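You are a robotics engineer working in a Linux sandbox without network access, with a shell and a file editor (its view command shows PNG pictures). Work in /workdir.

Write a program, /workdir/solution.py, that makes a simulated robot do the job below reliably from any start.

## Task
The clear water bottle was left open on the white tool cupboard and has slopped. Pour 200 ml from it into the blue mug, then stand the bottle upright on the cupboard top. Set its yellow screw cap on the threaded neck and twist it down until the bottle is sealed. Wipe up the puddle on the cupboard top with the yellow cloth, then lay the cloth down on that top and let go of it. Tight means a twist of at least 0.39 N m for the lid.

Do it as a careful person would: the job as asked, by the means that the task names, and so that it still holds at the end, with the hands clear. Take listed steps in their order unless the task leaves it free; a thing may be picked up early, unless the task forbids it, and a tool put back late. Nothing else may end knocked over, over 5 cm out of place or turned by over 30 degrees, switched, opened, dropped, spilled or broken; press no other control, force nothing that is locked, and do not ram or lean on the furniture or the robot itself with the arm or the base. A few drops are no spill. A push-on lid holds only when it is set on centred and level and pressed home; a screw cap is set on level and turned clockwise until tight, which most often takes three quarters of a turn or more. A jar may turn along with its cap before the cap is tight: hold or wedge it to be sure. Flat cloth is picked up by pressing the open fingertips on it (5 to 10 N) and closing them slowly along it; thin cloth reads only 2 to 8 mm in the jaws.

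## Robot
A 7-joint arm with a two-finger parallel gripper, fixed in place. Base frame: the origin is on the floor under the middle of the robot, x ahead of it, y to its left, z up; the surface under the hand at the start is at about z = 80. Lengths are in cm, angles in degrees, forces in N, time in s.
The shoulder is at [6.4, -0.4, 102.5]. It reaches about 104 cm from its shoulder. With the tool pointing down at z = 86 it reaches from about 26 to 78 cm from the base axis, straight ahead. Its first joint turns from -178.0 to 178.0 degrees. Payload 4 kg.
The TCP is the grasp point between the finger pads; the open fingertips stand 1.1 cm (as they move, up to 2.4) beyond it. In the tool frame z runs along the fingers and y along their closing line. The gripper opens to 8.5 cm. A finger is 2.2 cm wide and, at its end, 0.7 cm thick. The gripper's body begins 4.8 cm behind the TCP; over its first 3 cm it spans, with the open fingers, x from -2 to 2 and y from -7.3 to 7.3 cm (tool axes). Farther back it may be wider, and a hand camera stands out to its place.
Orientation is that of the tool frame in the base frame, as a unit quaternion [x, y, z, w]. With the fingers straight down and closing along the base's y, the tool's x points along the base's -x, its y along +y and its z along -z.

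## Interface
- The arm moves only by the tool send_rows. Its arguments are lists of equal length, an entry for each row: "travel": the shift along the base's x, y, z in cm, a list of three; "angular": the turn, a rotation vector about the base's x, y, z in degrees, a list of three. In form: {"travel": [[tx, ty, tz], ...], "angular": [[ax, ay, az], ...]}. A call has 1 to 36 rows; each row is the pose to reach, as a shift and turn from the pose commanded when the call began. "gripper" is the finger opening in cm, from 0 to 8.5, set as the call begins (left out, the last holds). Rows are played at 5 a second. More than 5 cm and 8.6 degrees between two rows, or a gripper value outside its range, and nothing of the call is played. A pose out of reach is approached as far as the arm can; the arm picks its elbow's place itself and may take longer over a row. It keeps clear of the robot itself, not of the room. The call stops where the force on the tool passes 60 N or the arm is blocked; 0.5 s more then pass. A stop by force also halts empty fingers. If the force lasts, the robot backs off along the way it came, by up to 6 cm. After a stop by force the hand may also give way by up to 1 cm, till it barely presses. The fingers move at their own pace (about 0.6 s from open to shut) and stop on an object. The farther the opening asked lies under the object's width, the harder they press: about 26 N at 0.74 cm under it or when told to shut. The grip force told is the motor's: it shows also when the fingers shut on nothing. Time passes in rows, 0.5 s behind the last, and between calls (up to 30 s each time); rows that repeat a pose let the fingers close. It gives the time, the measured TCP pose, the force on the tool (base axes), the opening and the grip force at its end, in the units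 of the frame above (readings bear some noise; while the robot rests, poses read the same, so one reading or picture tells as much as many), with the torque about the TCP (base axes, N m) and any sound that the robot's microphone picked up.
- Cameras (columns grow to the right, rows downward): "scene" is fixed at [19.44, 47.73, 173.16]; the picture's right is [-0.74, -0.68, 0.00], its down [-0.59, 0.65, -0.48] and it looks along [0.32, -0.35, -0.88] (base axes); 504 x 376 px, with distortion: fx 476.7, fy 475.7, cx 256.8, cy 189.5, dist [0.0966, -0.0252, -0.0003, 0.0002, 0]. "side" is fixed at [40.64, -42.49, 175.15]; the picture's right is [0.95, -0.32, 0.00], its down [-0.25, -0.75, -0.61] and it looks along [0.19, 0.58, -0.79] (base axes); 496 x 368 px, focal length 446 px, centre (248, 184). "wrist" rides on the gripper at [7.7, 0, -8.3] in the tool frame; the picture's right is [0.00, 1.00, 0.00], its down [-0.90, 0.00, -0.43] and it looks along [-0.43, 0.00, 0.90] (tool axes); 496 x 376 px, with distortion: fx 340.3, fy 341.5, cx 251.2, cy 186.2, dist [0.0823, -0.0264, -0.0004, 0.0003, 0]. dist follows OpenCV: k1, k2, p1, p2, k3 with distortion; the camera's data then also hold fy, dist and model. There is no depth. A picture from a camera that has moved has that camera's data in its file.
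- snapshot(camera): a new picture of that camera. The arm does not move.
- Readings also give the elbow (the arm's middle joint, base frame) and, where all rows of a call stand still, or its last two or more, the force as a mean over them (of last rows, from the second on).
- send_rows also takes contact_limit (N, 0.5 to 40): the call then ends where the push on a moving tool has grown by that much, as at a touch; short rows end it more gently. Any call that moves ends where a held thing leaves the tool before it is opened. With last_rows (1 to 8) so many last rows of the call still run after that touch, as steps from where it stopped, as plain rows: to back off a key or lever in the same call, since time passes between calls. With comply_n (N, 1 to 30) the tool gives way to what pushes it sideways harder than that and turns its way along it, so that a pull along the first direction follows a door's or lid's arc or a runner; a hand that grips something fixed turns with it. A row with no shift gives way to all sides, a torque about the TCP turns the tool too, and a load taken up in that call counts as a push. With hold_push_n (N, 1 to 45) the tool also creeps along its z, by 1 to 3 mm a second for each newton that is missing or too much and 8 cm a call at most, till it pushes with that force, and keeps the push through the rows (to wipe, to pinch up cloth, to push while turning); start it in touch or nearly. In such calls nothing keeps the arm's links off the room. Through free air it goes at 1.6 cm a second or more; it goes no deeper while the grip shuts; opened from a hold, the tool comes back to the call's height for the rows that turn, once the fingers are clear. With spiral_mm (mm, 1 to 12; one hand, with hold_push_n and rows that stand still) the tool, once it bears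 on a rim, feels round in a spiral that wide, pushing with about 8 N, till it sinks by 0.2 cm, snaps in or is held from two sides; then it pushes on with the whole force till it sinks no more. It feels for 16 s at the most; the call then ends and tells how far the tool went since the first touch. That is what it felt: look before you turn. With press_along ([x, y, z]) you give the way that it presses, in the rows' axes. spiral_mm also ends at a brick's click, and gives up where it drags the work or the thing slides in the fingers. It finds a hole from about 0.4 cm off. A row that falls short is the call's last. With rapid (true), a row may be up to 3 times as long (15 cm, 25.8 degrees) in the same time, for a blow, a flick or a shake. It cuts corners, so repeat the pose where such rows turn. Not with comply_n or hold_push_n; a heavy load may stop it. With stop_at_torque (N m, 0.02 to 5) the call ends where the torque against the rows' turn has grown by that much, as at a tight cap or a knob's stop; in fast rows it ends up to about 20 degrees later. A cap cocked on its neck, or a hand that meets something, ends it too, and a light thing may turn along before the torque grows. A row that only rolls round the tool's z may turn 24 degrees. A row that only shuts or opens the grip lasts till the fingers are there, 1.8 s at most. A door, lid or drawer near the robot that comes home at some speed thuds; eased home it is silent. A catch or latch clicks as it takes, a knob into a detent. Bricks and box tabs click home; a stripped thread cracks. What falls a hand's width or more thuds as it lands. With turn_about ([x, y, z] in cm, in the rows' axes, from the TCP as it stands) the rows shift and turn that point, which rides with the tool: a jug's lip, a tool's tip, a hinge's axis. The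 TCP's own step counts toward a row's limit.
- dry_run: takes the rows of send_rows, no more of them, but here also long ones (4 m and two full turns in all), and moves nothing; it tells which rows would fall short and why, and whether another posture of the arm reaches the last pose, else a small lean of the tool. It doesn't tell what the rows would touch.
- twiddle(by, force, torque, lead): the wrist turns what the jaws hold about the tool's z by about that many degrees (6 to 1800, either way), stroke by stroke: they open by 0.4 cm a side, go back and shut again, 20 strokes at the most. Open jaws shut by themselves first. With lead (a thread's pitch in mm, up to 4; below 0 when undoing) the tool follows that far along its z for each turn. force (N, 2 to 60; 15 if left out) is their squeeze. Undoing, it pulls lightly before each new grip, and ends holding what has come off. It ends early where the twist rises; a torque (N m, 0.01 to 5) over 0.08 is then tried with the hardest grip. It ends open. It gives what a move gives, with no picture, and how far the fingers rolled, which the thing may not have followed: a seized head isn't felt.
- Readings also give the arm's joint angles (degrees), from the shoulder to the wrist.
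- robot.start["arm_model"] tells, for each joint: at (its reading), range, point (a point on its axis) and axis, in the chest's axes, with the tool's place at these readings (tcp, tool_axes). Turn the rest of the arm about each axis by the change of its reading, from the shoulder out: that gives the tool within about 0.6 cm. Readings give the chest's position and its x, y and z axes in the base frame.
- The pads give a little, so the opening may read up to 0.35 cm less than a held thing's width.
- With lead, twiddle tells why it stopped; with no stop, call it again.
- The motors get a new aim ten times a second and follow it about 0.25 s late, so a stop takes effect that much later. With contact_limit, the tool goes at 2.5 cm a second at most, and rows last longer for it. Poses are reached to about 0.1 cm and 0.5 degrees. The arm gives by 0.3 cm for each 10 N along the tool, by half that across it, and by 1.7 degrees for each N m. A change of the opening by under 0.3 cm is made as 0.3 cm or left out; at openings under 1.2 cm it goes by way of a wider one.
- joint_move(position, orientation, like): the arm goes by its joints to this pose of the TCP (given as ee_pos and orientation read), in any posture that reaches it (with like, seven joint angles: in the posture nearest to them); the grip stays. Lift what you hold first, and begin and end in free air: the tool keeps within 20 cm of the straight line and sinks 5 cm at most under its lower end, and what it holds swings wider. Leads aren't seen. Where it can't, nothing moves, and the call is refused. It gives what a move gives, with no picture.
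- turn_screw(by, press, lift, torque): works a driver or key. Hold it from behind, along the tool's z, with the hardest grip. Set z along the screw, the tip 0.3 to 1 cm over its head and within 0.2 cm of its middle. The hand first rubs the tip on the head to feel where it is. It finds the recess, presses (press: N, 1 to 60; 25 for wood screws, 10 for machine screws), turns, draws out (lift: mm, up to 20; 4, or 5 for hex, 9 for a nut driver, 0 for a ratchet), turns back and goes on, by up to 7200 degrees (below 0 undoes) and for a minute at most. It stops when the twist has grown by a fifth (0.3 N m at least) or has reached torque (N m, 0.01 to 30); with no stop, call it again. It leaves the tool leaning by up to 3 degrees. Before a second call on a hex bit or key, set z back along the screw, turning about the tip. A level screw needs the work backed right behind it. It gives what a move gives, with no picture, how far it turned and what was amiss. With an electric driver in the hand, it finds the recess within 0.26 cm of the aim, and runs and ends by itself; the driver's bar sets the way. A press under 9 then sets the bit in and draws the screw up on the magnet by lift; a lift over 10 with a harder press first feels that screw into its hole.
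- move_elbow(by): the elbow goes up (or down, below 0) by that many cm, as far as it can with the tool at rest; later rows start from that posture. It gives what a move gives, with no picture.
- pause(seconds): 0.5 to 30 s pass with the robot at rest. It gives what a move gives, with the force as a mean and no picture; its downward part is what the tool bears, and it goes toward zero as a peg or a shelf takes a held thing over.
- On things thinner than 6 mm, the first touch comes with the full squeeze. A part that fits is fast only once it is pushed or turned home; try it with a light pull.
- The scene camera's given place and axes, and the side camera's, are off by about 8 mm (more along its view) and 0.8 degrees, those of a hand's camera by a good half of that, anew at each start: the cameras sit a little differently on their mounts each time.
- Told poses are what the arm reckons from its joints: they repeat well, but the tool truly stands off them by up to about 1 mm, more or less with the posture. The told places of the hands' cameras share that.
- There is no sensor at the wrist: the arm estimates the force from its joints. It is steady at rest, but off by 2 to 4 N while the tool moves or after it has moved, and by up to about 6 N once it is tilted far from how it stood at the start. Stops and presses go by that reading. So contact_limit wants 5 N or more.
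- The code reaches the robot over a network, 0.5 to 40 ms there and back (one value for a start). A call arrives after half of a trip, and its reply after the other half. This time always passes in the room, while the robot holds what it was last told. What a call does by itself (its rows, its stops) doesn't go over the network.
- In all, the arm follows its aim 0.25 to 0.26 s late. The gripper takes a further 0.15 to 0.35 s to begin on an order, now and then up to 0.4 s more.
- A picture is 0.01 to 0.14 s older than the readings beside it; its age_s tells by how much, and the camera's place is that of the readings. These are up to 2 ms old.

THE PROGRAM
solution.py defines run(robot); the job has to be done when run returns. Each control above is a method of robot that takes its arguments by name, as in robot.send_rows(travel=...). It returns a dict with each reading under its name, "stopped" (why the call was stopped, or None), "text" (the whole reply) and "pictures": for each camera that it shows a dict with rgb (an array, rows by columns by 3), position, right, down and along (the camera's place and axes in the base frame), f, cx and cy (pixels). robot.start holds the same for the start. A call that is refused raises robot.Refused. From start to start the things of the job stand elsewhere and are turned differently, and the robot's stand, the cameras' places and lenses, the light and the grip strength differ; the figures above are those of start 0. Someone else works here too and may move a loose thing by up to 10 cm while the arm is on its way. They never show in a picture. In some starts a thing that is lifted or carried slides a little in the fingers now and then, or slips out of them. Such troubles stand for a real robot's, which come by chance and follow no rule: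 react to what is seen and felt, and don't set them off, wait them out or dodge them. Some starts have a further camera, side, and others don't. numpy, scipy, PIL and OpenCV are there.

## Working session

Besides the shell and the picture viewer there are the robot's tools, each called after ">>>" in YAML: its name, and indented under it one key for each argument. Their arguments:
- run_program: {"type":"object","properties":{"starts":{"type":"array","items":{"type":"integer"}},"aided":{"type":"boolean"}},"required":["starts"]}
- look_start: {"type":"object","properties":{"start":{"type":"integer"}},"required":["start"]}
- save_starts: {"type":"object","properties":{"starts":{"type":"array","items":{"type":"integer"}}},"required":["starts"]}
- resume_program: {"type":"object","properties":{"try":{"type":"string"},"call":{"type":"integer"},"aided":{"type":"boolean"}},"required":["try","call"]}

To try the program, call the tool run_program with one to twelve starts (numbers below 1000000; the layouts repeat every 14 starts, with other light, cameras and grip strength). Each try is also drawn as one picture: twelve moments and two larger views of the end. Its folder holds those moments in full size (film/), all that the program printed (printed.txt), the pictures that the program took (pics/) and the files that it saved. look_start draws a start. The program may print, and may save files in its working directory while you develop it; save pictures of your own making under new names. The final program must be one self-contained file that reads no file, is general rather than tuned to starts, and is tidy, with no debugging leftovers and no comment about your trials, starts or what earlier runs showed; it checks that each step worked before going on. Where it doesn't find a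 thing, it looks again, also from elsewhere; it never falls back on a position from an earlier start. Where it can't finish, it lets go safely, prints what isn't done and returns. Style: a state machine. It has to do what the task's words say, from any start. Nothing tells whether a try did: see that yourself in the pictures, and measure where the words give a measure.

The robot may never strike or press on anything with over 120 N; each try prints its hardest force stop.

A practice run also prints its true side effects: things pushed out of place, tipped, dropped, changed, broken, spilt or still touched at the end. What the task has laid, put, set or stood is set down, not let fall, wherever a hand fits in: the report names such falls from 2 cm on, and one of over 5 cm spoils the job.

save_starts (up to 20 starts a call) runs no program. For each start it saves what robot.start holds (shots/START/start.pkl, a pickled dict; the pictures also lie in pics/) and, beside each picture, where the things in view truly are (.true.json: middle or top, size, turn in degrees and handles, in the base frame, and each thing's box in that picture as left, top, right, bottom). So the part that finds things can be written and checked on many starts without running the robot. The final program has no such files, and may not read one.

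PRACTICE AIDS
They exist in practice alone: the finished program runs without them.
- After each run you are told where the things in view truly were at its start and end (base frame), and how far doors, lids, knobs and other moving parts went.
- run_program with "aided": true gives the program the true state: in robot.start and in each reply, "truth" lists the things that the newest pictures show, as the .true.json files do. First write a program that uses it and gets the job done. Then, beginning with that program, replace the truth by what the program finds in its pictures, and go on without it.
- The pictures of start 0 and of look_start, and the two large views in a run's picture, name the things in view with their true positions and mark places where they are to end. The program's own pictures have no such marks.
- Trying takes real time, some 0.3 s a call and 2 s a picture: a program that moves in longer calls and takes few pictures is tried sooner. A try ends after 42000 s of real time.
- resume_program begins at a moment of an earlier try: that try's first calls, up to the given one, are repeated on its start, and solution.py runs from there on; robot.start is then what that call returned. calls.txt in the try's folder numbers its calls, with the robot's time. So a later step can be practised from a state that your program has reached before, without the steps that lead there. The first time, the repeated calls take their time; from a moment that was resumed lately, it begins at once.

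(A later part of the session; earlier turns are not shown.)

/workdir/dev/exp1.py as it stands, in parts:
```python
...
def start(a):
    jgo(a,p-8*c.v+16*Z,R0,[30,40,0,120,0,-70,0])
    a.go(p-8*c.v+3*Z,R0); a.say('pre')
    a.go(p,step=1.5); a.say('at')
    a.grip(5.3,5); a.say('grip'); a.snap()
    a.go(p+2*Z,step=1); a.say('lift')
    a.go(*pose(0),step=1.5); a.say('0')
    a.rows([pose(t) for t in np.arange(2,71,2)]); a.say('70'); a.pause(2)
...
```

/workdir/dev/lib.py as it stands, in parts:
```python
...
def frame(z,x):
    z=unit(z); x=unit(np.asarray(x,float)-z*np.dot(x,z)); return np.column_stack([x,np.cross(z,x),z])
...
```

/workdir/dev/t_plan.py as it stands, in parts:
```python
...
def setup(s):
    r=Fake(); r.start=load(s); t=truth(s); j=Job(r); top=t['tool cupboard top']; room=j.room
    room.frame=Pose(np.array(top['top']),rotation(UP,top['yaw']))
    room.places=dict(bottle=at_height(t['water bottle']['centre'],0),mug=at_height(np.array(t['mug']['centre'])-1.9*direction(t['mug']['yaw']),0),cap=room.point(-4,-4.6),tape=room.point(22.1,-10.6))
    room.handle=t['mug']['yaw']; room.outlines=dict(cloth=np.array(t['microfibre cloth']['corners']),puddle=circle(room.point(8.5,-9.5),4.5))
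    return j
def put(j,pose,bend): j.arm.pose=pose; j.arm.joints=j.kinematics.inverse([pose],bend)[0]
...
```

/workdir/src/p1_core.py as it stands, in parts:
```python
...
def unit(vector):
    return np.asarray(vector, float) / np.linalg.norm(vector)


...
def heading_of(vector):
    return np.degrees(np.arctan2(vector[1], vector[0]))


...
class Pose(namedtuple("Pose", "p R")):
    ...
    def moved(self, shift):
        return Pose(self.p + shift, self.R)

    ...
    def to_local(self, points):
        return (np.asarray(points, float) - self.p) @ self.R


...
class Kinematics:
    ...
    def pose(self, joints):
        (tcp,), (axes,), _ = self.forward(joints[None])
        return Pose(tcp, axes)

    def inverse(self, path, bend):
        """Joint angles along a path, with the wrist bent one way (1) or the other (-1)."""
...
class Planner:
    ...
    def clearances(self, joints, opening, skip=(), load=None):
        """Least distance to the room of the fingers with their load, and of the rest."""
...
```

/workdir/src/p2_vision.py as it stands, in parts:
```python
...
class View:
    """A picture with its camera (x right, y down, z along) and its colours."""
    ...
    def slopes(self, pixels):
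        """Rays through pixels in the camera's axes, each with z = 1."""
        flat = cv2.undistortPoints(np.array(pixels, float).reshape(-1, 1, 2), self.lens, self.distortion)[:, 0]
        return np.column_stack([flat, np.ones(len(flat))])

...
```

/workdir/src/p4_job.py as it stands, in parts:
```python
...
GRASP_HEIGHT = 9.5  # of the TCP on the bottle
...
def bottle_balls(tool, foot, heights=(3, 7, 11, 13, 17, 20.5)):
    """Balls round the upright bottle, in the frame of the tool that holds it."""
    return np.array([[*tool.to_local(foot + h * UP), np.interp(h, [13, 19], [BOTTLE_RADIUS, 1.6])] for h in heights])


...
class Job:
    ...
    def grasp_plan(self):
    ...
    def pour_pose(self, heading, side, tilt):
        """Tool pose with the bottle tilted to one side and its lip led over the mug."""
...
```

```bash
cd /workdir; cat dev/harness.py dev/stage1.py dev/t_plan.py dev/t_fur.py dev/sheet.py dev/mont.py; cat dev/lib.py
```

```text
"""dev wrapper: logs the states, compares with the truth; never part of the solution"""
import sys,time,pickle,os; sys.path[:0]=['/workdir/src','/workdir/dev']
import p4_job as J
from p4_job import *
np.set_printoptions(precision=2,suppress=True,linewidth=220)
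LOG=[]
class Spy:
    def __init__(s,robot):
        s.r=robot; s.start=robot.start; s.Refused=robot.Refused; s.truth={}; s.n=0; s.t0=time.time(); s.calls=[]; s.see(robot.start); s.job=None; s.state=''
    def see(s,r):
        for t in r.get('truth',[]): s.truth[t['name']]=t
    def __getattr__(s,name):
        def f(**k):
            s.n+=1
            if s.n>600 or time.time()-s.t0>3000: raise RuntimeError('budget')
            r=getattr(s.r,name)(**k); s.see(r)
            e={x:r[x] for x in r if x not in('pictures','text','truth','arm_model')}; e.update(n=s.n,call=name,state=s.state,args=k,truth=dict(s.truth))
            if name=='snapshot': e['pic']=r['pictures'][k['camera']]; e['ee']=s.last; 
            if 'ee_pos' in r: s.last=(r['ee_pos'],r['orientation'],r['grip_width'])
            s.calls.append(e)
            if r.get('sound') or (r.get('stopped') and 'changed by as much' not in r['stopped']): LOG.append('   ! %d %s %s %s'%(s.n,name,r.get('stopped'),r.get('sound')))
            return r
        return f
NAMES={'bottle':'water bottle','cap':'lid','mug':'mug','tape':'masking tape'}
def true_place(spy,n):
    t=spy.truth.get(NAMES[n])
    if t is None: return None
    p=np.array(t['centre'],float)
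    return p-1.9*direction(t['yaw']) if n=='mug' else p
def errors(job):
    spy=job.robot; out=[]
    if not spy.truth or job.room.frame is None: return ''
    for n,p in job.room.places.items():
        t=true_place(spy,n)
        if t is not None: out.append('%s %.2f'%(n,apart(p,t)))
    return ' '.join(out)
def make(robot,quiet=False):
    spy=Spy(robot); job=Job(spy); spy.job=job
    for n in ['survey','take_bottle','pour','stand_bottle','check_mug','take_cap','set_cap','thread_cap','tighten_cap','take_cloth','wipe','lay_cloth','check_top','put_cap_back','check_cap']:
        if hasattr(job,n):
            def wrap(fn,n=n):
                def g():
                    spy.state=n; n0=spy.n; t0=time.process_time()
                    try: return fn()
                    finally: LOG.append('%s #%d-%d t=%.0f cpu=%.0f | %s'%(n,n0+1,spy.n,job.arm.time,time.process_time()-t0,errors(job)))
                g.__name__=n; return g
            setattr(job,n,wrap(getattr(job,n)))
    return spy,job
def finish(spy,job):
    st={k:v for k,v in spy.start.items()}
    pickle.dump(dict(start=st,calls=spy.calls),open('calls.pkl','wb'))
    open('log.txt','w').write('\n'.join(LOG)+'\n')
from harness import *
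def run(robot):
    spy,job=make(robot)
    Eyes.fill_of_bottle=lambda s,v,f:(340,35)
    def stop():
        a=job.arm; a.move(a.pose.moved(-2*UP+5.5*unit(a.pose.R[:,2]*[1,1,0])+2*UP),step=1); a.move(a.pose.moved(-2*UP),step=.5); a.grip(7.5)
    job.pour=stop
    try: job.run()
    finally: finish(spy,job)
import sys,time; sys.path[:0]=['/workdir/dev','/workdir/src']
from p4_job import *; from sheet import load,truth
np.set_printoptions(precision=0,suppress=True,linewidth=200)
class Fake:
    class Refused(Exception): pass
def setup(s):
    r=Fake(); r.start=load(s); t=truth(s); j=Job(r); top=t['tool cupboard top']; room=j.room
    room.frame=Pose(np.array(top['top']),rotation(UP,top['yaw']))
    room.places=dict(bottle=at_height(t['water bottle']['centre'],0),mug=at_height(np.array(t['mug']['centre'])-1.9*direction(t['mug']['yaw']),0),cap=room.point(-4,-4.6),tape=room.point(22.1,-10.6))
    room.handle=t['mug']['yaw']; room.outlines=dict(cloth=np.array(t['microfibre cloth']['corners']),puddle=circle(room.point(8.5,-9.5),4.5))
    return j
def put(j,pose,bend): j.arm.pose=pose; j.arm.joints=j.kinematics.inverse([pose],bend)[0]
if __name__=='__main__':
  for s in map(int,sys.argv[1:]):
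    j=setup(s); room=j.room; A=room.ahead; t0=time.time(); L=lambda p:room.frame.to_local(p)[:2]
    g=j.grasp_plan(); (st,be,gr),j.grip_pitch,op=g.detail
    o='%d grasp %.2f h%d p%d o%.1f'%(s,g.cost,heading_of(gr.R[:,2])-A,j.grip_pitch,op)
    put(j,be.moved(2*UP),np.sign(g.joints[5])); j.arm.width=5.8; room.places.pop('bottle')
    p=j.pour_plan(); way,h,side=p.detail; o+=' | pour %.2f h%d s%d v%d'%(p.cost,h-A,side,len(way))
    put(j,j.pour_pose(h,side,0),j.arm.bend); t1=time.time(); p=j.stand_plan(); room.places['bottle']=at_height(p.path[0].p,0)
    o+=' | stand %.2f %s h%d (%.0fs)'%(p.cost,L(p.path[0].p),heading_of(p.path[0].R[:,2])-A,time.time()-t1)
    p=j.pick_cap_plan(); gr,hi,(h,lean,span)=p.detail; o+=' | cap %.2f pick%d h%d lean%d span%d'%(p.cost,heading_of(gr.R[:,0])-A,h-A,lean,span); room.places.pop('cap')
    p=j.wedge_plan()
    if p: gr,stood,tilting,away,slide=p.detail; o+=' | wedge %.2f skew%d slide%d lean%d carry%.0f'%(p.cost,round(heading_of(-away)-A+45),slide,round(np.degrees(np.arccos(-gr.R[2,2]))),apart(gr.p,stood.p))
    print(o,'%.0fs'%(time.time()-t0))
import sys,time; sys.path[:0]=['/workdir/dev','/workdir/src']
from p2_vision import *; from sheet import load,truth
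from lib import Cup
np.set_printoptions(precision=1,suppress=True,linewidth=200)
for s in range(20):
    d=load(s); t=truth(s); c=Cup(t['tool cupboard top']); V={k:View(p) for k,p in d['pictures'].items()}
    tool=Pose(np.array(d['ee_pos']),Rotation.from_quat(d['orientation']).as_matrix()); V['wrist'].hide_fingers(tool,8.5)
    v=V['scene']; cl=middle_of(v.on_level(blobs(v.yellow>.5,100)[0],.3)); out=[]
    t0=time.time()
    for names in (['scene'],['side'],['scene','wrist']):
        p,sc=search_furniture([V[n] for n in names],cl)
        out.append('%s %5.1f %.2f'%(c.L([*p[:2],80])[:2],(p[2]-t['tool cupboard top']['yaw']+180)%360-180,sc))
    print(s,' | '.join(out),'%.0fs'%(time.time()-t0))
import pickle, json, numpy as np, cv2, sys
def load(s):
    return pickle.load(open(f'/workdir/shots/{s}/start.pkl','rb'))
def truth(s):
    out={}
    for c in ('scene','wrist','side'):
        try: t=json.load(open(f'/workdir/shots/{s}/pics/000_{c}.true.json'))
        except Exception: continue
        for th in t['things']: out.setdefault(th['name'],th)
    return out
if __name__=='__main__':
  for s in range(20):
    d=load(s); t=truth(s)
    print(s,d['ee_pos'],d['orientation'],d['chest position'],list(d['pictures']), np.round(d['pictures']['scene']['position']))
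    for n,th in t.items(): print('    ',n,{k:v for k,v in th.items() if k not in('name','box','own_corners')})
  for g in range(0,20,4):
    rows=[]
    for s in range(g,g+4):
        d=load(s); ims=[]
        for c in ('scene','wrist','side'):
            im=np.zeros((400,520,3),np.uint8)
            if c in d['pictures']:
                r=d['pictures'][c]['rgb']; im[:min(400,r.shape[0]),:min(520,r.shape[1])]=r[:400,:520]
            cv2.putText(im,f'{s} {c}',(5,20),0,0.6,(255,0,0),2)
            ims.append(im)
        rows.append(np.hstack(ims))
    cv2.imwrite(f'/workdir/view/sheet{g}.png',np.vstack(rows)[...,::-1])
import sys, cv2, numpy as np, glob
# mont.py out scale cols files...
out,sc,cols=sys.argv[1],float(sys.argv[2]),int(sys.argv[3]); fs=sys.argv[4:]
ims=[]
for f in fs:
    im=cv2.imread(f); c=np.zeros((376,504,3),np.uint8); c[:min(376,im.shape[0]),:min(504,im.shape[1])]=im[:376,:504]
    c=cv2.resize(c,None,fx=sc,fy=sc,interpolation=cv2.INTER_CUBIC if sc>1 else cv2.INTER_AREA)
    p=f.split('/'); cv2.putText(c,(p[-3][:12]+' ' if len(p)>2 else '')+p[-1][:-4],(4,14),0,0.45,(0,0,255),1); ims.append(c)
while len(ims)%cols: ims.append(np.zeros_like(ims[0]))
cv2.imwrite('/workdir/view/'+out+'.png',np.vstack([np.hstack(ims[i:i+cols]) for i in range(0,len(ims),cols)]))
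import time, numpy as np, cv2, pickle, json, os
from scipy.spatial.transform import Rotation as Rot
np.set_printoptions(precision=2, suppress=True, linewidth=200)
def unit(v): v=np.asarray(v,float); return v/np.linalg.norm(v)
def rot(axis,deg): return Rot.from_rotvec(unit(axis)*np.radians(deg)).as_matrix()
def rotvec(R): return np.degrees(Rot.from_matrix(R).as_rotvec())
def frame(z,x):
    z=unit(z); x=unit(np.asarray(x,float)-z*np.dot(x,z)); return np.column_stack([x,np.cross(z,x),z])
Z=np.array([0,0,1.])
class Arm:
    def __init__(s,robot):
        s.n=0; s.t0=time.time(); s.r=robot; s.take(robot.start); s.truth={}
        s.see(robot.start)
    def see(s,r):
        for t in r.get('truth',[]): s.truth[t['name']]=t
    def take(s,r):
        s.last=r; s.n+=1
        if s.n>300 or time.time()-s.t0>1200: raise RuntimeError('experiment budget used up')
        if 'ee_pos' in r:
            s.p=np.array(r['ee_pos'],float); s.R=Rot.from_quat(r['orientation']).as_matrix()
            s.q=np.array(r['joint angles']); s.F=np.array(r.get('mean force',r['force'])); s.T=np.array(r['wrist_torque']); s.w=r['grip_width']; s.t=r['time']
        if hasattr(s,'truth'): s.see(r)
        return r
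    def rows(s,poses,**k):
        p0,R0=s.p.copy(),s.R.copy()
        return s.take(s.r.send_rows(travel=[list(map(float,p-p0)) for p,R in poses],angular=[list(map(float,rotvec(R@R0.T))) for p,R in poses],**k))
    def go(s,p=None,R=None,step=3.0,astep=7,hold=0,**k):
        p=s.p.copy() if p is None else np.array(p,float); R=s.R.copy() if R is None else R
        for attempt in range(3):
            rv=rotvec(R@s.R.T); n=int(max(1,np.ceil(np.linalg.norm(p-s.p)/step),np.ceil(np.linalg.norm(rv)/astep)))
            ps=[(s.p+(p-s.p)*i/n,Rot.from_rotvec(np.radians(rv)*i/n).as_matrix()@s.R) for i in range(1,n+1)]+[(p,R)]*hold
            r=s.rows(ps[:36],**k)
            if r['stopped']: print('STOPPED',r['stopped'])
            if len(ps)<=36 or r['stopped']: break
        if not r['stopped'] and 'hold_push_n' not in k and np.linalg.norm(s.p-p)>2: s.say('SHORT'); raise RuntimeError('fell short')
        return r
    def grip(s,w,n=3): return s.rows([(s.p,s.R)]*n,gripper=w)
    def pause(s,t): return s.take(s.r.pause(seconds=t))
    def snap(s,c='wrist'):
        r=s.r.snapshot(camera=c); s.see(r); return r['pictures'][c]
    def say(s,tag=''):
        print(tag,'t',s.t,'p',s.p,'F',s.F,'T',s.T,'w',s.w,s.last.get('grasp_force'),'q',s.q,s.last.get('stopped'),s.last.get('sound',''))
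class Cup:
    def __init__(s,t):
        s.o=np.array(t['top'],float); s.R=rot(Z,t['yaw']); s.u=s.R[:,0]; s.v=s.R[:,1]
    def P(s,u,v,h=0): return s.o+s.R@np.array([u,v,h],float)
    def D(s,u,v,h=0): return s.R@np.array([u,v,h],float)
    def L(s,p): return s.R.T@(np.array(p,float)-s.o)
CAM=np.array([7.7,0,-8.3]); CAMA=unit([-0.43,0,0.9])
def campose(eye,target,up):
    "tool pose that puts the wrist camera at eye looking at target; picture's up near `up`"
    a=unit(np.array(target,float)-eye); C=frame(a,up); Ct=frame(CAMA,[0.9,0,0.43]); R=C@Ct.T
    return np.array(eye,float)-R@CAM,R

class Kin:
    def __init__(s,start):
        m=start['arm_model']; C=np.array(start['chest position']); A=np.array(start['chest axes']).T
        s.q0=np.array(m['at']); s.lim=np.array(m['range'])
        s.pt=np.array(m['point'])@A.T+C; s.ax=np.array(m['axis'])@A.T; s.ax/=np.linalg.norm(s.ax,axis=1)[:,None]
        s.tcp=A@np.array(m['tcp'])+C; s.T=A@np.array(m['tool_axes']).T
    def fk(s,q):
        R=np.eye(3); t=np.zeros(3); pts=[]; axs=[]
        for i in range(7):
            p=R@s.pt[i]+t; a=R@s.ax[i]; pts.append(p); axs.append(a)
            Q=Rot.from_rotvec(a*np.radians(q[i]-s.q0[i])).as_matrix()
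            R=Q@R; t=Q@(t-p)+p
        return R@s.tcp+t,R@s.T,np.array(pts),np.array(axs)
    def ik(s,p,R,q,pref=None,it=60):
        q=np.array(q,float)
        for k in range(it):
            p1,R1,pts,axs=s.fk(q)
            e=np.r_[p-p1,20*np.radians(rotvec(R@R1.T))]
            J=np.vstack([np.cross(axs,p1-pts).T,20*axs.T])
            Ji=J.T@np.linalg.inv(J@J.T+4*np.eye(6))
            d=Ji@e
            if pref is not None and k<it-15:
                n=np.linalg.svd(J)[2][-1]; d=d+n*n[2]*np.radians(pref-q[2])*0.5
            d=np.degrees(d); d*=min(1,15/max(1e-9,np.abs(d).max()))
            q=np.clip(q+d,s.lim[:,0]+2,s.lim[:,1]-2)
            if np.abs(d).max()<0.02: break
        p1,R1,_,_=s.fk(q)
        return q,np.linalg.norm(p-p1)+np.linalg.norm(rotvec(R@R1.T))/3
def jmove(a,p,R,like=None):
    k={} if like is None else dict(like=[float(x) for x in like])
    return a.take(a.r.joint_move(position=[float(x) for x in p],orientation=[float(x) for x in Rot.from_matrix(R).as_quat()],**k))
def side(c,phi,pitch=0):
    d=c.D(np.sin(np.radians(phi)),np.cos(np.radians(phi)))
    return frame(d*np.cos(np.radians(pitch))-Z*np.sin(np.radians(pitch)),Z*np.cos(np.radians(pitch))+d*np.sin(np.radians(pitch)))

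class Cam:
    def __init__(s,d):
        s.rgb=d.get('rgb'); s.p=np.array(d['position'],float); s.R=np.column_stack([d['right'],d['down'],d['along']]).astype(float)
        s.K=np.array([[d['f'],0,d['cx']],[0,d.get('fy',d['f']),d['cy']],[0,0,1.]]); s.D=np.array(d.get('dist',[0]*5),float)
    def proj(s,P):
        P=np.asarray(P,float); X=(P.reshape(-1,3)-s.p)@s.R; x=X[:,:2]/X[:,2:]; r2=(x**2).sum(1,keepdims=True); k1,k2,p1,p2,k3=s.D
        y=x*(1+k1*r2+k2*r2**2+k3*r2**3); xy=x[:,0]*x[:,1]
        y[:,0]+=2*p1*xy+p2*(r2[:,0]+2*x[:,0]**2); y[:,1]+=p1*(r2[:,0]+2*x[:,1]**2)+2*p2*xy
        return (y*[s.K[0,0],s.K[1,1]]+s.K[:2,2]).reshape(P.shape[:-1]+(2,))
    def rays(s,uv):
        x=cv2.undistortPoints(np.asarray(uv,float).reshape(-1,1,2),s.K,s.D).reshape(-1,2)
        d=np.c_[x,np.ones(len(x))]@s.R.T; return d/np.linalg.norm(d,axis=1)[:,None]
    def onz(s,uv,z):
        d=s.rays(uv); return s.p+d*((z-s.p[2])/d[:,2:])
def loadpic(f):
    f=f.replace('.png',''); d=json.load(open(f+'.json')); d['rgb']=cv2.imread(f+'.png')[...,::-1].copy(); return Cam(d)
def circle(c,r,n=72):
    t=np.linspace(0,2*np.pi,n,endpoint=False); return np.array(c,float)+r*np.c_[np.cos(t),np.sin(t),0*t]
def zoom(cam,box,sc,curves=(),grid=False):
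    x0,y0,x1,y1=box; im=cv2.resize(cam.rgb[y0:y1,x0:x1],None,fx=sc,fy=sc,interpolation=cv2.INTER_CUBIC).copy()
    for P,col in curves:
        for u,v in (cam.proj(P) if np.shape(P)[-1]==3 else P):
            if abs(u)<2000 and abs(v)<2000: cv2.circle(im,(int(round((u-x0+.5)*sc-.5)),int(round((v-y0+.5)*sc-.5))),1,col,-1)
    if grid:
        for x in range((x0//10+1)*10,x1,10): cv2.line(im,(int((x-x0+.5)*sc),0),(int((x-x0+.5)*sc),8),(255,0,0)); cv2.putText(im,str(x),(int((x-x0)*sc)-10,20),0,0.35,(255,0,0))
        for y in range((y0//10+1)*10,y1,10): cv2.line(im,(0,int((y-y0+.5)*sc)),(8,int((y-y0+.5)*sc)),(255,0,0)); cv2.putText(im,str(y),(10,int((y-y0+.5)*sc)+4),0,0.35,(255,0,0))
    return im
def save(name,*ims):
    h=max(i.shape[0] for i in ims); cv2.imwrite('/workdir/view/'+name+'.png',np.hstack([np.pad(i,((0,h-i.shape[0]),(0,4),(0,0))) for i in ims])[...,::-1])

PZ=[0.3,0.9,13.8,15.1,17,18.6,19.2,21.3]; PR=[2.5,2.95,2.95,2.48,1.78,1.2,1.1,1.08]
def held(th,head=0,PZ=PZ,PR=PR):
    z=np.linspace(PZ[0],PZ[-1],420); r=np.interp(z,PZ,PR); t=np.radians(th)
    lvl=PZ[-1]*np.cos(t)-PR[-1]*np.sin(t)+head
    x=np.clip((lvl-z*np.cos(t))/np.sin(t)/r,-1,1)
    return np.sum(r*r*(np.pi-np.arccos(x)+x*np.sqrt(1-x*x)))*(z[1]-z[0])
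def upvol(h):
    z=np.linspace(PZ[0],h,400); return np.sum(np.pi*np.interp(z,PZ,PR)**2)*(z[1]-z[0])

def seeds(k,p,R):
    W=p-30.95*R[:,2]-k.pt[1]; q1=np.degrees(np.arctan2(W[1],W[0])); d=np.linalg.norm(W)
    q4=np.arccos(np.clip((d*d-42.08**2-31.43**2)/(2*42.08*31.43),-1,1))
    q2=np.degrees(np.arccos(W[2]/d)-np.arctan2(31.43*np.sin(q4),42.08+31.43*np.cos(q4)))
    q=np.array([q1,q2,0,np.degrees(q4),0,0,0]); _,R0,_,ax=k.fk(q)
    A=frame(-ax[4],np.cross(ax[5],-ax[4])); e=Rot.from_matrix(A.T@R@R0.T@A).as_euler('ZYZ',degrees=True)
    s7=np.sign(np.dot(ax[6],-ax[4]))
    w=lambda x:(x+180)%360-180
    return [np.r_[q[:4],w(-e[0]),e[1],w(s7*e[2])],np.r_[q[:4],w(180-e[0]),-e[1],w(s7*e[2]+180)]]
def ikup(k,p,R):
    out=[k.ik(p,R,q,0,30) for q in seeds(k,p,R)]
    return min(out,key=lambda o:o[1]*100+abs(o[0][4])+abs(o[0][6])*0.5)
```

View /workdir/start0/pics/000_scene.png

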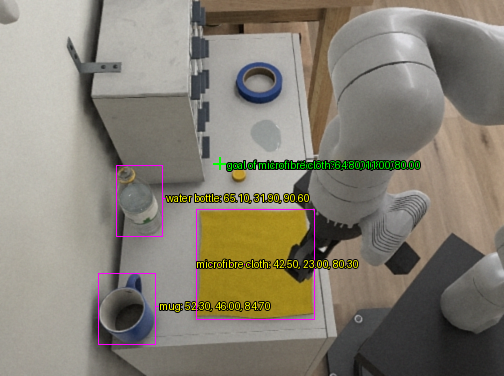

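```bash
cd /workdir; python3 - <<'E'
import sys; sys.path[:0]=['dev','src']
from t_plan import *
np.set_printoptions(precision=1)
for s in range(14):
    j=setup(s); r=j.room; L=lambda p:r.frame.to_local(p)[:2]
    print(s,'sh',L(j.kinematics.shoulder),'z %.0f'%j.kinematics.shoulder[2],'bot',L(r.places['bottle']),'mug',L(r.places['mug']),'handle %.0f'%((r.handle-r.ahead+180)%360-180),'ahead %.0f'%r.ahead)
print(j.kinematics.limits, j.kinematics.upper,j.kinematics.fore,j.kinematics.hand)
E
```

```text
0 sh [-33.8 -49.4] z 102 bot [-14.6  15. ] mug [-35.5  16.2] handle -98 ahead 45
1 sh [-33.8 -49.4] z 102 bot [-14.2  15.5] mug [-32.2  12.2] handle -45 ahead 45
2 sh [-53.7 -59.4] z 102 bot [-8.5 11.3] mug [-32.   13.4] handle -116 ahead 45
3 sh [-28.7 -49.3] z 102 bot [-12.2  11.3] mug [-33.8  11.6] handle -54 ahead 45
4 sh [-33.7 -44.3] z 102 bot [-19.9  14.8] mug [-32.4  10.1] handle 95 ahead 45
5 sh [-33.8 -49.4] z 102 bot [-20.1  11.9] mug [-36.2  14.6] handle -63 ahead 45
6 sh [-38.7 -44.4] z 102 bot [-14.4  10.3] mug [-28.9  11.7] handle -114 ahead 45
7 sh [-28.7 -49.4] z 102 bot [-11.2  14.4] mug [-28.7  12.1] handle 113 ahead 45
8 sh [-57.  -48.6] z 102 bot [-9.1 14.3] mug [-32.   12.8] handle 50 ahead 90
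9 sh [-38.7 -49.3] z 102 bot [-10.7  11.4] mug [-27.   10.5] handle 86 ahead 45
10 sh [-33.7 -44.3] z 102 bot [-11.8  12.8] mug [-33.4  14.4] handle -75 ahead 45
11 sh [-33.7 -44.3] z 102 bot [-17.3  14. ] mug [-36.  13.] handle -121 ahead 45
12 sh [-33.7 -54.4] z 102 bot [-14.5  12.5] mug [-36.4   9.9] handle -9 ahead 45
13 sh [-33.8 -49.3] z 102 bot [-16.3  14.2] mug [-31.2  12.6] handle 104 ahead 45
[[-175.  175.]
 [-126.  126.]
 [-175.  175.]
 [   2.  145.]
 [-175.  175.]
 [-117.  117.]
 [-175.  175.]] 42.070582131354755 31.441133573707816 30.950001379054868
```

```bash
cd /workdir; cat > dev/t_dbg.py <<'E'
import sys; sys.path[:0]=['/workdir/dev','/workdir/src']
from t_plan import *
def explain(j,path,opening,skip=(),load=None,bends=(1,-1)):
    o=''
    for b in bends:
        q=j.kinematics.inverse(path,b); f,r=j.planner.clearances(q,opening,skip,load)
        o+=' b%d q4 %.0f..%.0f q5 %.0f..%.0f q6 %.0f..%.0f q7 %.0f..%.0f f%.1f r%.1f;'%(b,q[:,3].min(),q[:,3].max(),q[:,4].min(),q[:,4].max(),q[:,5].min(),q[:,5].max(),q[:,6].min(),q[:,6].max(),f,r)
    return o
if __name__=='__main__':
  for s in map(int,sys.argv[1:]):
    j=setup(s); room=j.room; A=room.ahead
    g=j.grasp_plan(); (st,be,gr),j.grip_pitch,op=g.detail
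    print(s,'grasp',g.cost,heading_of(gr.R[:,2])-A,g.joints,explain(j,g.path,op,('bottle',)))
    put(j,be.moved(2*UP),np.sign(g.joints[5])); j.arm.width=5.8; room.places.pop('bottle')
    load=bottle_balls(j.arm.pose,j.arm.pose.p-GRASP_HEIGHT*UP)
    for side in (1,-1):
      for turn in range(-70,41,10):
        print(side,turn,explain(j,[j.pour_pose(A+turn,side,t) for t in range(0,101,10)],5.8,('mug',),load))
E
python3 dev/t_dbg.py 10
```

```text
10 grasp 0.22284112687948837 -56.0 [ 64.  43.   0. 123. -78. -77.  14.]  b1 q4 114..123 q5 102..117 q6 75..78 q7 -175..-166 f3.0 r3.4; b-1 q4 114..123 q5 -78..-63 q6 -78..-75 q7 5..14 f3.0 r3.4;
1 -70  b1 q4 95..108 q5 69..74 q6 84..100 q7 -163..-59 f6.5 r4.9; b-1 q4 95..108 q5 -111..-106 q6 -100..-84 q7 17..121 f6.4 r4.9;
1 -60  b1 q4 106..119 q5 79..87 q6 80..94 q7 -171..-67 f6.4 r4.9; b-1 q4 106..119 q5 -101..-93 q6 -94..-80 q7 9..113 f6.3 r4.9;
1 -50  b1 q4 116..128 q5 91..103 q6 80..92 q7 180..285 f6.2 r4.9; b-1 q4 116..128 q5 -89..-77 q6 -92..-80 q7 -0..105 f6.2 r4.9;
1 -40  b1 q4 125..136 q5 106..122 q6 84..93 q7 173..276 f6.0 r4.9; b-1 q4 125..136 q5 -74..-58 q6 -93..-84 q7 -7..96 f6.0 r4.9;
1 -30  b1 q4 131..140 q5 122..142 q6 90..98 q7 171..270 f5.8 r4.9; b-1 q4 131..140 q5 -58..-38 q6 -98..-90 q7 -9..90 f5.8 r4.9;
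1 -20  b1 q4 135..141 q5 141..164 q6 94..105 q7 176..270 f5.6 r4.9; b-1 q4 135..141 q5 -39..-16 q6 -105..-94 q7 -4..90 f5.5 r4.9;
1 -10  b1 q4 136..138 q5 -197..-175 q6 91..108 q7 -179..-85 f5.2 r4.9; b-1 q4 136..138 q5 -17..5 q6 -108..-91 q7 1..95 f5.1 r4.9;
1 0  b1 q4 132..133 q5 -175..-156 q6 84..105 q7 -178..-79 f3.6 r4.9; b-1 q4 132..133 q5 5..24 q6 -105..-84 q7 2..101 f3.6 r4.9;
1 10  b1 q4 123..128 q5 -157..-139 q6 77..98 q7 177..283 f0.3 r4.9; b-1 q4 123..128 q5 23..41 q6 -98..-77 q7 -3..103 f0.3 r4.9;
1 20  b1 q4 113..120 q5 -142..-124 q6 72..91 q7 169..279 f-3.0 r4.2; b-1 q4 113..120 q5 38..56 q6 -91..-72 q7 -11..99 f-2.9 r4.2;
1 30  b1 q4 102..110 q5 -129..-110 q6 71..85 q7 159..272 f-6.0 r1.0; b-1 q4 102..110 q5 51..70 q6 -85..-71 q7 -21..92 f-6.0 r1.0;
1 40  b1 q4 89..100 q5 -117..-98 q6 72..83 q7 149..263 f-8.7 r-2.1; b-1 q4 89..100 q5 63..82 q6 -83..-72 q7 -31..83 f-8.7 r-2.0;
-1 -70  b1 q4 42..61 q5 77..92 q6 87..92 q7 -234..-120 f-14.3 r-9.6; b-1 q4 42..61 q5 -103..-88 q6 -92..-87 q7 -54..60 f-14.3 r-9.6;
-1 -60  b1 q4 61..75 q5 82..98 q6 81..86 q7 -244..-130 f-12.8 r-7.4; b-1 q4 61..75 q5 -98..-82 q6 -86..-81 q7 -64..50 f-12.9 r-7.4;
-1 -50  b1 q4 76..88 q5 89..107 q6 76..83 q7 -254..-139 f-10.9 r-4.8; b-1 q4 76..88 q5 -91..-73 q6 -83..-76 q7 -74..41 f-11.0 r-4.8;
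-1 -40  b1 q4 90..100 q5 99..117 q6 72..83 q7 -264..-149 f-8.6 r-1.9; b-1 q4 90..100 q5 -81..-63 q6 -83..-72 q7 -84..31 f-8.6 r-2.0;
-1 -30  b1 q4 102..111 q5 111..129 q6 71..86 q7 -272..-159 f-5.9 r1.1; b-1 q4 102..111 q5 -69..-51 q6 -86..-71 q7 -92..21 f-5.9 r1.1;
-1 -20  b1 q4 114..120 q5 125..143 q6 72..91 q7 -279..-169 f-2.9 r4.3; b-1 q4 114..120 q5 -55..-37 q6 -91..-72 q7 -99..11 f-2.9 r4.3;
-1 -10  b1 q4 124..128 q5 140..158 q6 77..98 q7 -283..-177 f0.3 r6.3; b-1 q4 124..128 q5 -40..-22 q6 -98..-77 q7 -103..3 f0.3 r6.3;
-1 0  b1 q4 132..134 q5 157..176 q6 84..106 q7 79..178 f3.6 r5.9; b-1 q4 132..134 q5 -23..-4 q6 -106..-84 q7 -101..-2 f3.7 r5.9;
-1 10  b1 q4 136..138 q5 176..198 q6 92..108 q7 85..179 f5.1 r5.4; b-1 q4 136..138 q5 -4..18 q6 -108..-92 q7 -95..-1 f5.2 r5.4;
-1 20  b1 q4 135..141 q5 -163..-140 q6 94..104 q7 -270..-175 f5.5 r5.0; b-1 q4 135..141 q5 17..40 q6 -104..-94 q7 -90..5 f5.6 r5.0;
-1 30  b1 q4 131..140 q5 -141..-121 q6 89..97 q7 -271..-171 f5.7 r4.9; b-1 q4 131..140 q5 39..59 q6 -97..-89 q7 -91..9 f5.8 r4.9;
-1 40  b1 q4 124..135 q5 -120..-105 q6 83..93 q7 -277..-173 f5.9 r4.9; b-1 q4 124..135 q5 60..75 q6 -93..-83 q7 -97..7 f6.0 r4.9;
```

```bash
cd /workdir; ls runs/006_start0/pics | head -80 | tr '\n' ' '; python3 dev/mont.py a 1 2 runs/006_start0/pics/007_wrist.png $(ls runs/006_start0/pics/*scene.png | sed -n '2p;4p;6p')
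```

```text
000_scene.json 000_scene.png 000_side.json 000_side.png 000_wrist.json 000_wrist.png 007_wrist.json 007_wrist.png 016_scene.json 016_scene.png 018_scene.json 018_scene.png 032_wrist.json 032_wrist.png 036_wrist.json 036_wrist.png 038_wrist.json 038_wrist.png 
```

```bash
cd /workdir; python3 dev/mont.py b 0.6 5 $(for s in $(seq 0 19); do echo shots/$s/pics/000_scene.png; done)
```

```text
(no output)
```

```bash
cd /workdir; P=runs/006_start0/pics; python3 dev/mont.py a 1 3 $P/007_wrist.png $P/016_scene.png $P/018_scene.png $P/032_wrist.png $P/036_wrist.png $P/038_wrist.png
```

```text
(no output)
```

View /workdir/view/b.png

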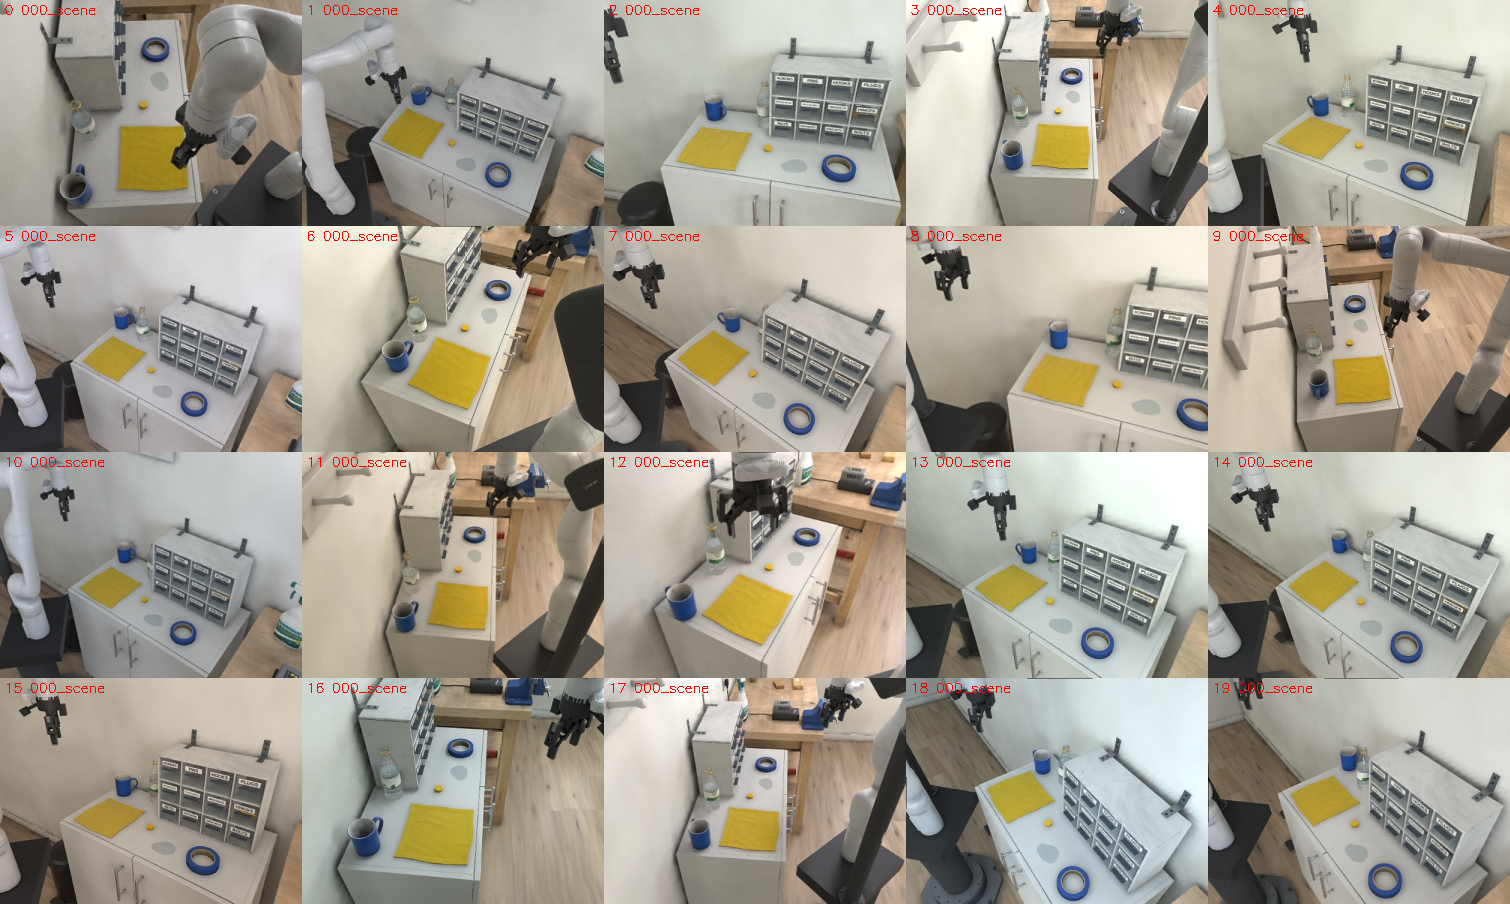

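View /workdir/view/a.png

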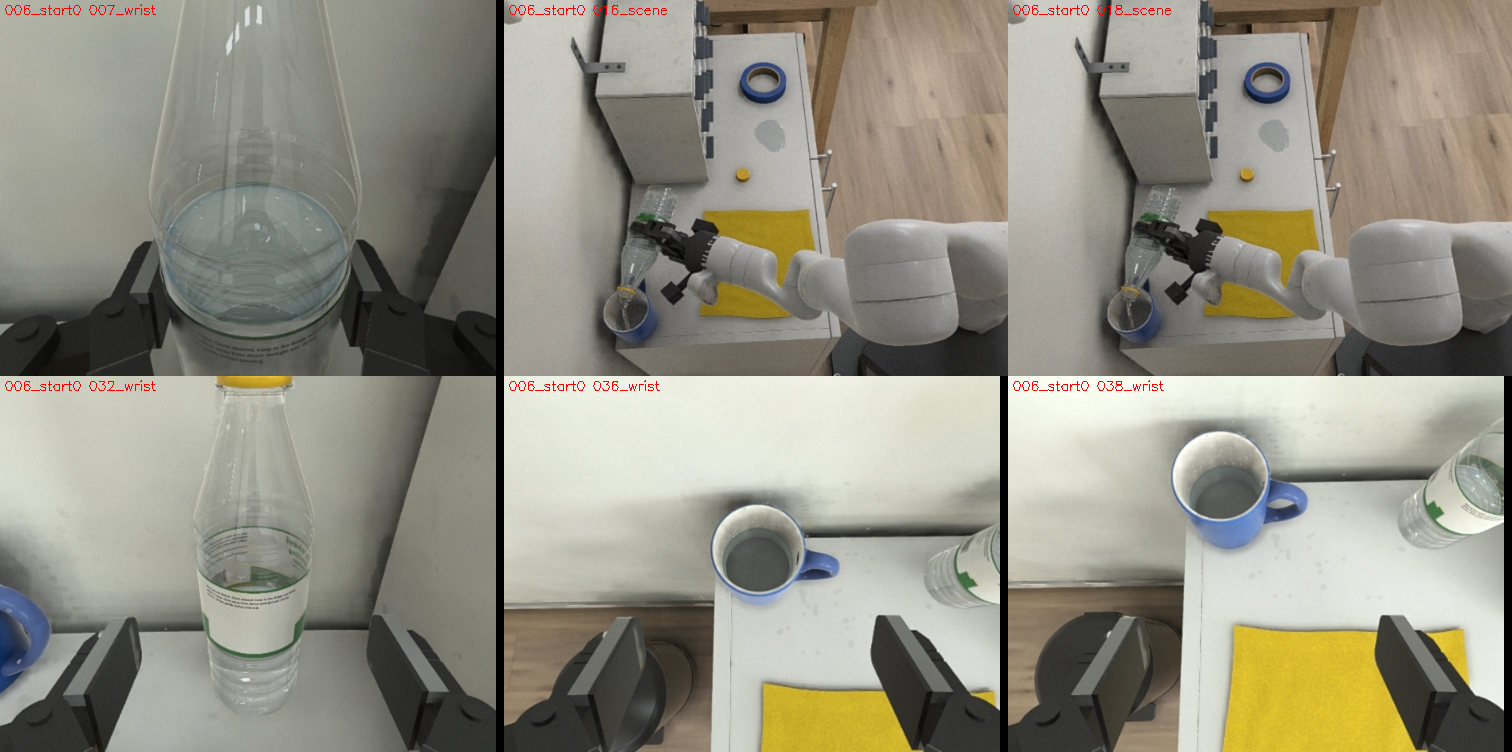

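```bash
cd /workdir; python3 - <<'E'
import sys; sys.path[:0]=['dev','src']
from t_plan import *
np.set_printoptions(precision=1)
for s,px in ((9,[(95,38),(100,95),(108,158),(30,190)]),(3,[(90,72)]),(11,[(105,70)]),(17,[(70,40)]),(10,[(215,20)])):
    j=setup(s); v=View(j.robot.start['pictures']['scene']); F=j.room.frame
    for p in px:
        ray=v.slopes([p])[0]@v.camera.R.T; o=F.to_local(v.camera.p); d=ray@F.R
        print(s,'cam',o,[o+d*(w-o[1])/d[1] for w in (21.1,19,12)])
E
python3 dev/mont.py b 1 3 shots/9/pics/000_scene.png shots/3/pics/000_scene.png shots/11/pics/000_scene.png shots/17/pics/000_scene.png shots/10/pics/000_scene.png shots/3/pics/000_side.png
```

```text
9 cam [-93.8   1.9 106.7] [array([-0.9, 21.1, 48.9]), array([-11.1,  19. ,  55.2]), array([-44.9,  12. ,  76.2])]
9 cam [-93.8   1.9 106.7] [array([-11.4,  21.1,  43. ]), array([-20.4,  19. ,  49.9]), array([-50.4,  12. ,  73.1])]
9 cam [-93.8   1.9 106.7] [array([-20.7,  21.1,  34.6]), array([-28.7,  19. ,  42.5]), array([-55.3,  12. ,  68.7])]
9 cam [-93.8   1.9 106.7] [array([-54.9,  21.1,  64.6]), array([-59.2,  19. ,  69.2]), array([-73.3,  12. ,  84.5])]
3 cam [-102.4  -10.8   99.2] [array([-27.4,  21.1,  51.7]), array([-32.3,  19. ,  54.8]), array([-48.8,  12. ,  65.3])]
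11 cam [-102.9  -15.8   98. ] [array([-23.5,  21.1,  47.9]), array([-28. ,  19. ,  50.8]), array([-43. ,  12. ,  60.2])]
17 cam [-109.5  -17.7   91.2] [array([-29.4,  21.1,  55.9]), array([-33.7,  19. ,  57.8]), array([-48.2,  12. ,  64.2])]
10 cam [ 60.4 -83.7 103.5] [array([-35. ,  21.1,  52.5]), array([-33.1,  19. ,  53.5]), array([-26.7,  12. ,  56.9])]
```

View /workdir/view/b.png

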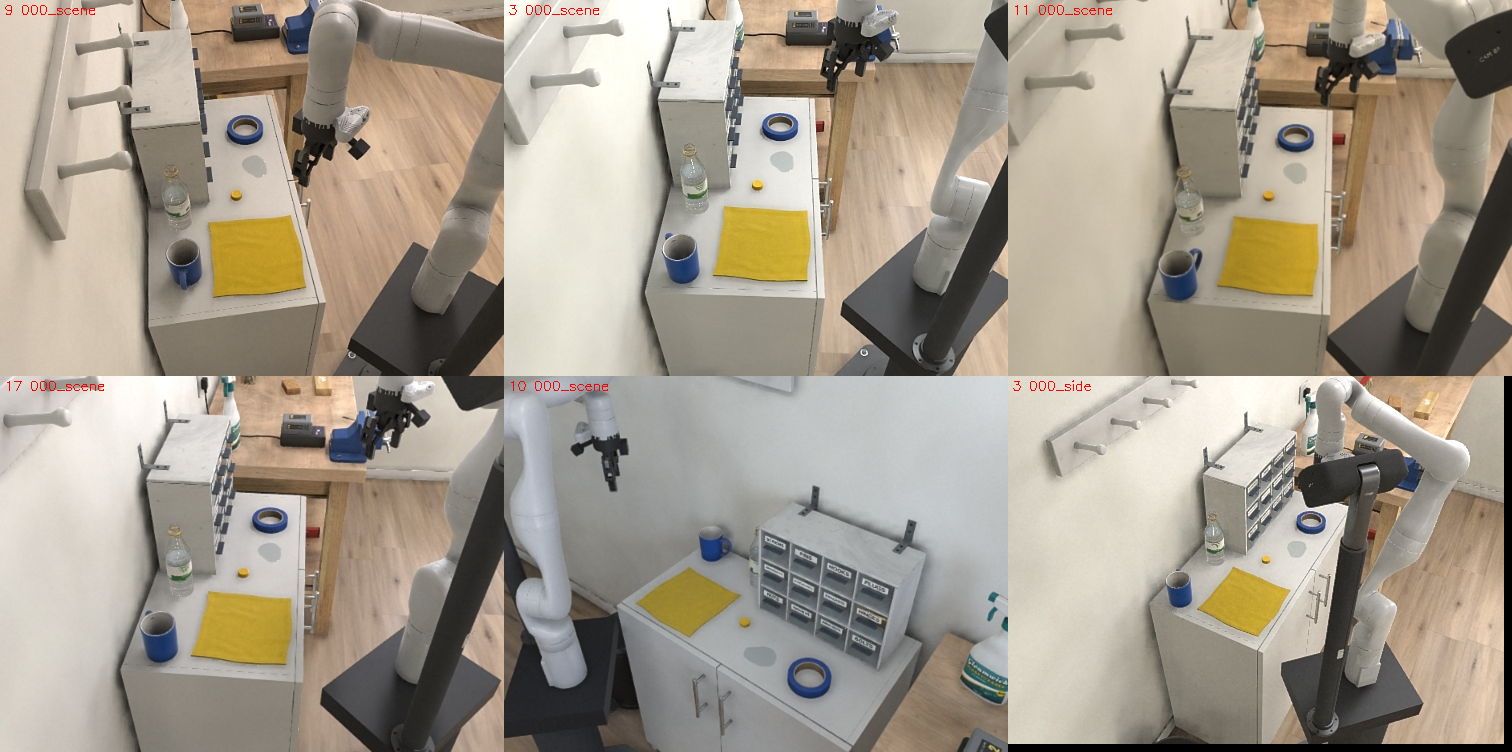

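```bash
cd /workdir; python3 - <<'E'
import sys; sys.path[:0]=['dev','src']
from t_plan import *
np.set_printoptions(precision=1)
j=setup(3); F=j.room.frame
def ray(v,p): return F.to_local(v.camera.p), unit(v.slopes([p])[0]@v.camera.R.T@F.R)
a=View(j.robot.start['pictures']['scene']); b=View(j.robot.start['pictures']['side'])
for pa,pb in (((92,76),(92,73)),((113,27),(128,49)),((21,143),(50,99))):
    (o1,d1),(o2,d2)=ray(a,pa),ray(b,pb); t=np.linalg.lstsq(np.c_[d1,-d2],o2-o1,rcond=None)[0]; print(o1+t[0]*d1,o2+t[1]*d2)
for p in ((70,70),(107,49),(138,25),(170,7),(50,99),(38,62)):
    o,d=ray(b,p); print(o+d*(19.3-o[1])/d[1])
for s in range(20):
    j=setup(s); print(s,[(n,j.room.frame.to_local(p['position']),np.round(p['position'])) for n,p in j.robot.start['pictures'].items() if n!='wrist'])
E
```

```text
[-54.9   9.3  68.6] [-55.1   9.2  68.2]
[-41.9  10.3  67.7] [-42.1  10.1  67.3]
[-61.4  16.1  64.2] [-61.9  16.   63.6]
[-51.9  19.3  64.4]
[-39.4  19.3  63.6]
[-27.   19.3  64.4]
[-12.7  19.3  63.5]
[-59.4  19.3  61.1]
[-59.4  19.3  70.2]
0 [('scene', array([-58. ,  -6.1,  93.2]), array([ 19.,  48., 173.])), ('side', array([ 20.7, -54.9,  95.2]), array([ 41., -42., 175.]))]
1 [('scene', array([ 30.6, -73.9, 123.1]), array([ 34., -63., 203.])), ('side', array([-76.5, -39.9,  63. ]), array([-17.,  37., 143.]))]
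2 [('scene', array([ 11.3, -89. ,  71.5]), array([ 31., -67., 152.])), ('side', array([-115.3,  -26.1,   89.6]), array([-14.,  67., 170.]))]
3 [('scene', array([-102.4,  -10.8,   99.2]), array([-19.,  79., 179.])), ('side', array([-121.2,  -62.9,  123.8]), array([-69.,  56., 204.]))]
4 [('scene', array([ 33.2, -78.5,  68.3]), array([ 29., -72., 148.])), ('side', array([-81.5,  -9.5,  68.1]), array([ -3.,  58., 148.]))]
5 [('scene', array([ 48.7, -83.4, 109.3]), array([ 40., -82., 189.])), ('side', array([-71.9,   9. ,  84.9]), array([ 20.,  68., 165.]))]
6 [('scene', array([-68. , -26.8,  82.5]), array([ -2.,  33., 163.])), ('side', array([ 50. , -68. ,  70.1]), array([ 52., -79., 150.]))]
7 [('scene', array([ 33.1, -54.4,  91.3]), array([ 46., -47., 171.])), ('side', array([-86.2, -11.6,  55.1]), array([ -8.,  67., 135.]))]
8 [('scene', array([  2.2, -87.2,  76.7]), array([ 65., -39., 157.])), ('side', array([  10.6, -142.1,  127.6]), array([ 74., -93., 208.]))]
9 [('scene', array([-93.8,   1.9, 106.7]), array([  3.,  75., 187.])), ('side', array([ 28.3, -95.9, 106.8]), array([ 20., -80., 187.]))]
10 [('scene', array([ 60.4, -83.7, 103.5]), array([ 45., -94., 184.])), ('side', array([-79.8, -29.2,  77.9]), array([-16.,  43., 158.]))]
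11 [('scene', array([-102.9,  -15.8,   98. ]), array([-23.,  69., 178.])), ('side', array([ 58.4, -54.4,  73.7]), array([ 64., -72., 154.]))]
12 [('scene', array([-74.8, -37.1,  68.5]), array([-11.,  41., 149.])), ('side', array([-133.3,  -61.9,  108.4]), array([-70.,  65., 188.]))]
13 [('scene', array([ 44.5, -63.6,  77.3]), array([ 51., -65., 157.])), ('side', array([  80.3, -109.6,  124.5]), array([  44., -123.,  204.]))]
14 [('scene', array([ 40.4, -56.4,  85.6]), array([ 53., -57., 166.])), ('side', array([ 73.2, -97.1, 139.3]), array([  48., -109.,  219.]))]
15 [('scene', array([ 44.3, -73.8,  64.8]), array([ 44., -73., 145.])), ('side', array([  80.3, -128.1,  101.9]), array([  31., -136.,  182.]))]
16 [('scene', array([-82.6, -18.6,  76.5]), array([ 14.,  49., 156.])), ('side', array([-151.8,  -25.7,  107.1]), array([-40.,  93., 187.]))]
17 [('scene', array([-109.5,  -17.7,   91.2]), array([-29.,  80., 171.])), ('side', array([-132.5,  -76.5,  104.4]), array([-87.,  54., 184.]))]
18 [('scene', array([ 50.2, -35.6,  92. ]), array([ 71., -53., 172.])), ('side', array([-60. ,   2.4,  91.9]), array([ 20.,  52., 172.]))]
19 [('scene', array([ 54.8, -42.8,  87. ]), array([ 73., -58., 167.])), ('side', array([100.3, -72.1, 138.9]), array([  85., -111.,  219.]))]
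```

```bash
cd /workdir; python3 dev/mont.py b 0.6 5 $(for s in $(seq 0 19); do echo shots/$s/pics/000_side.png; done)
```

```text
(no output)
```

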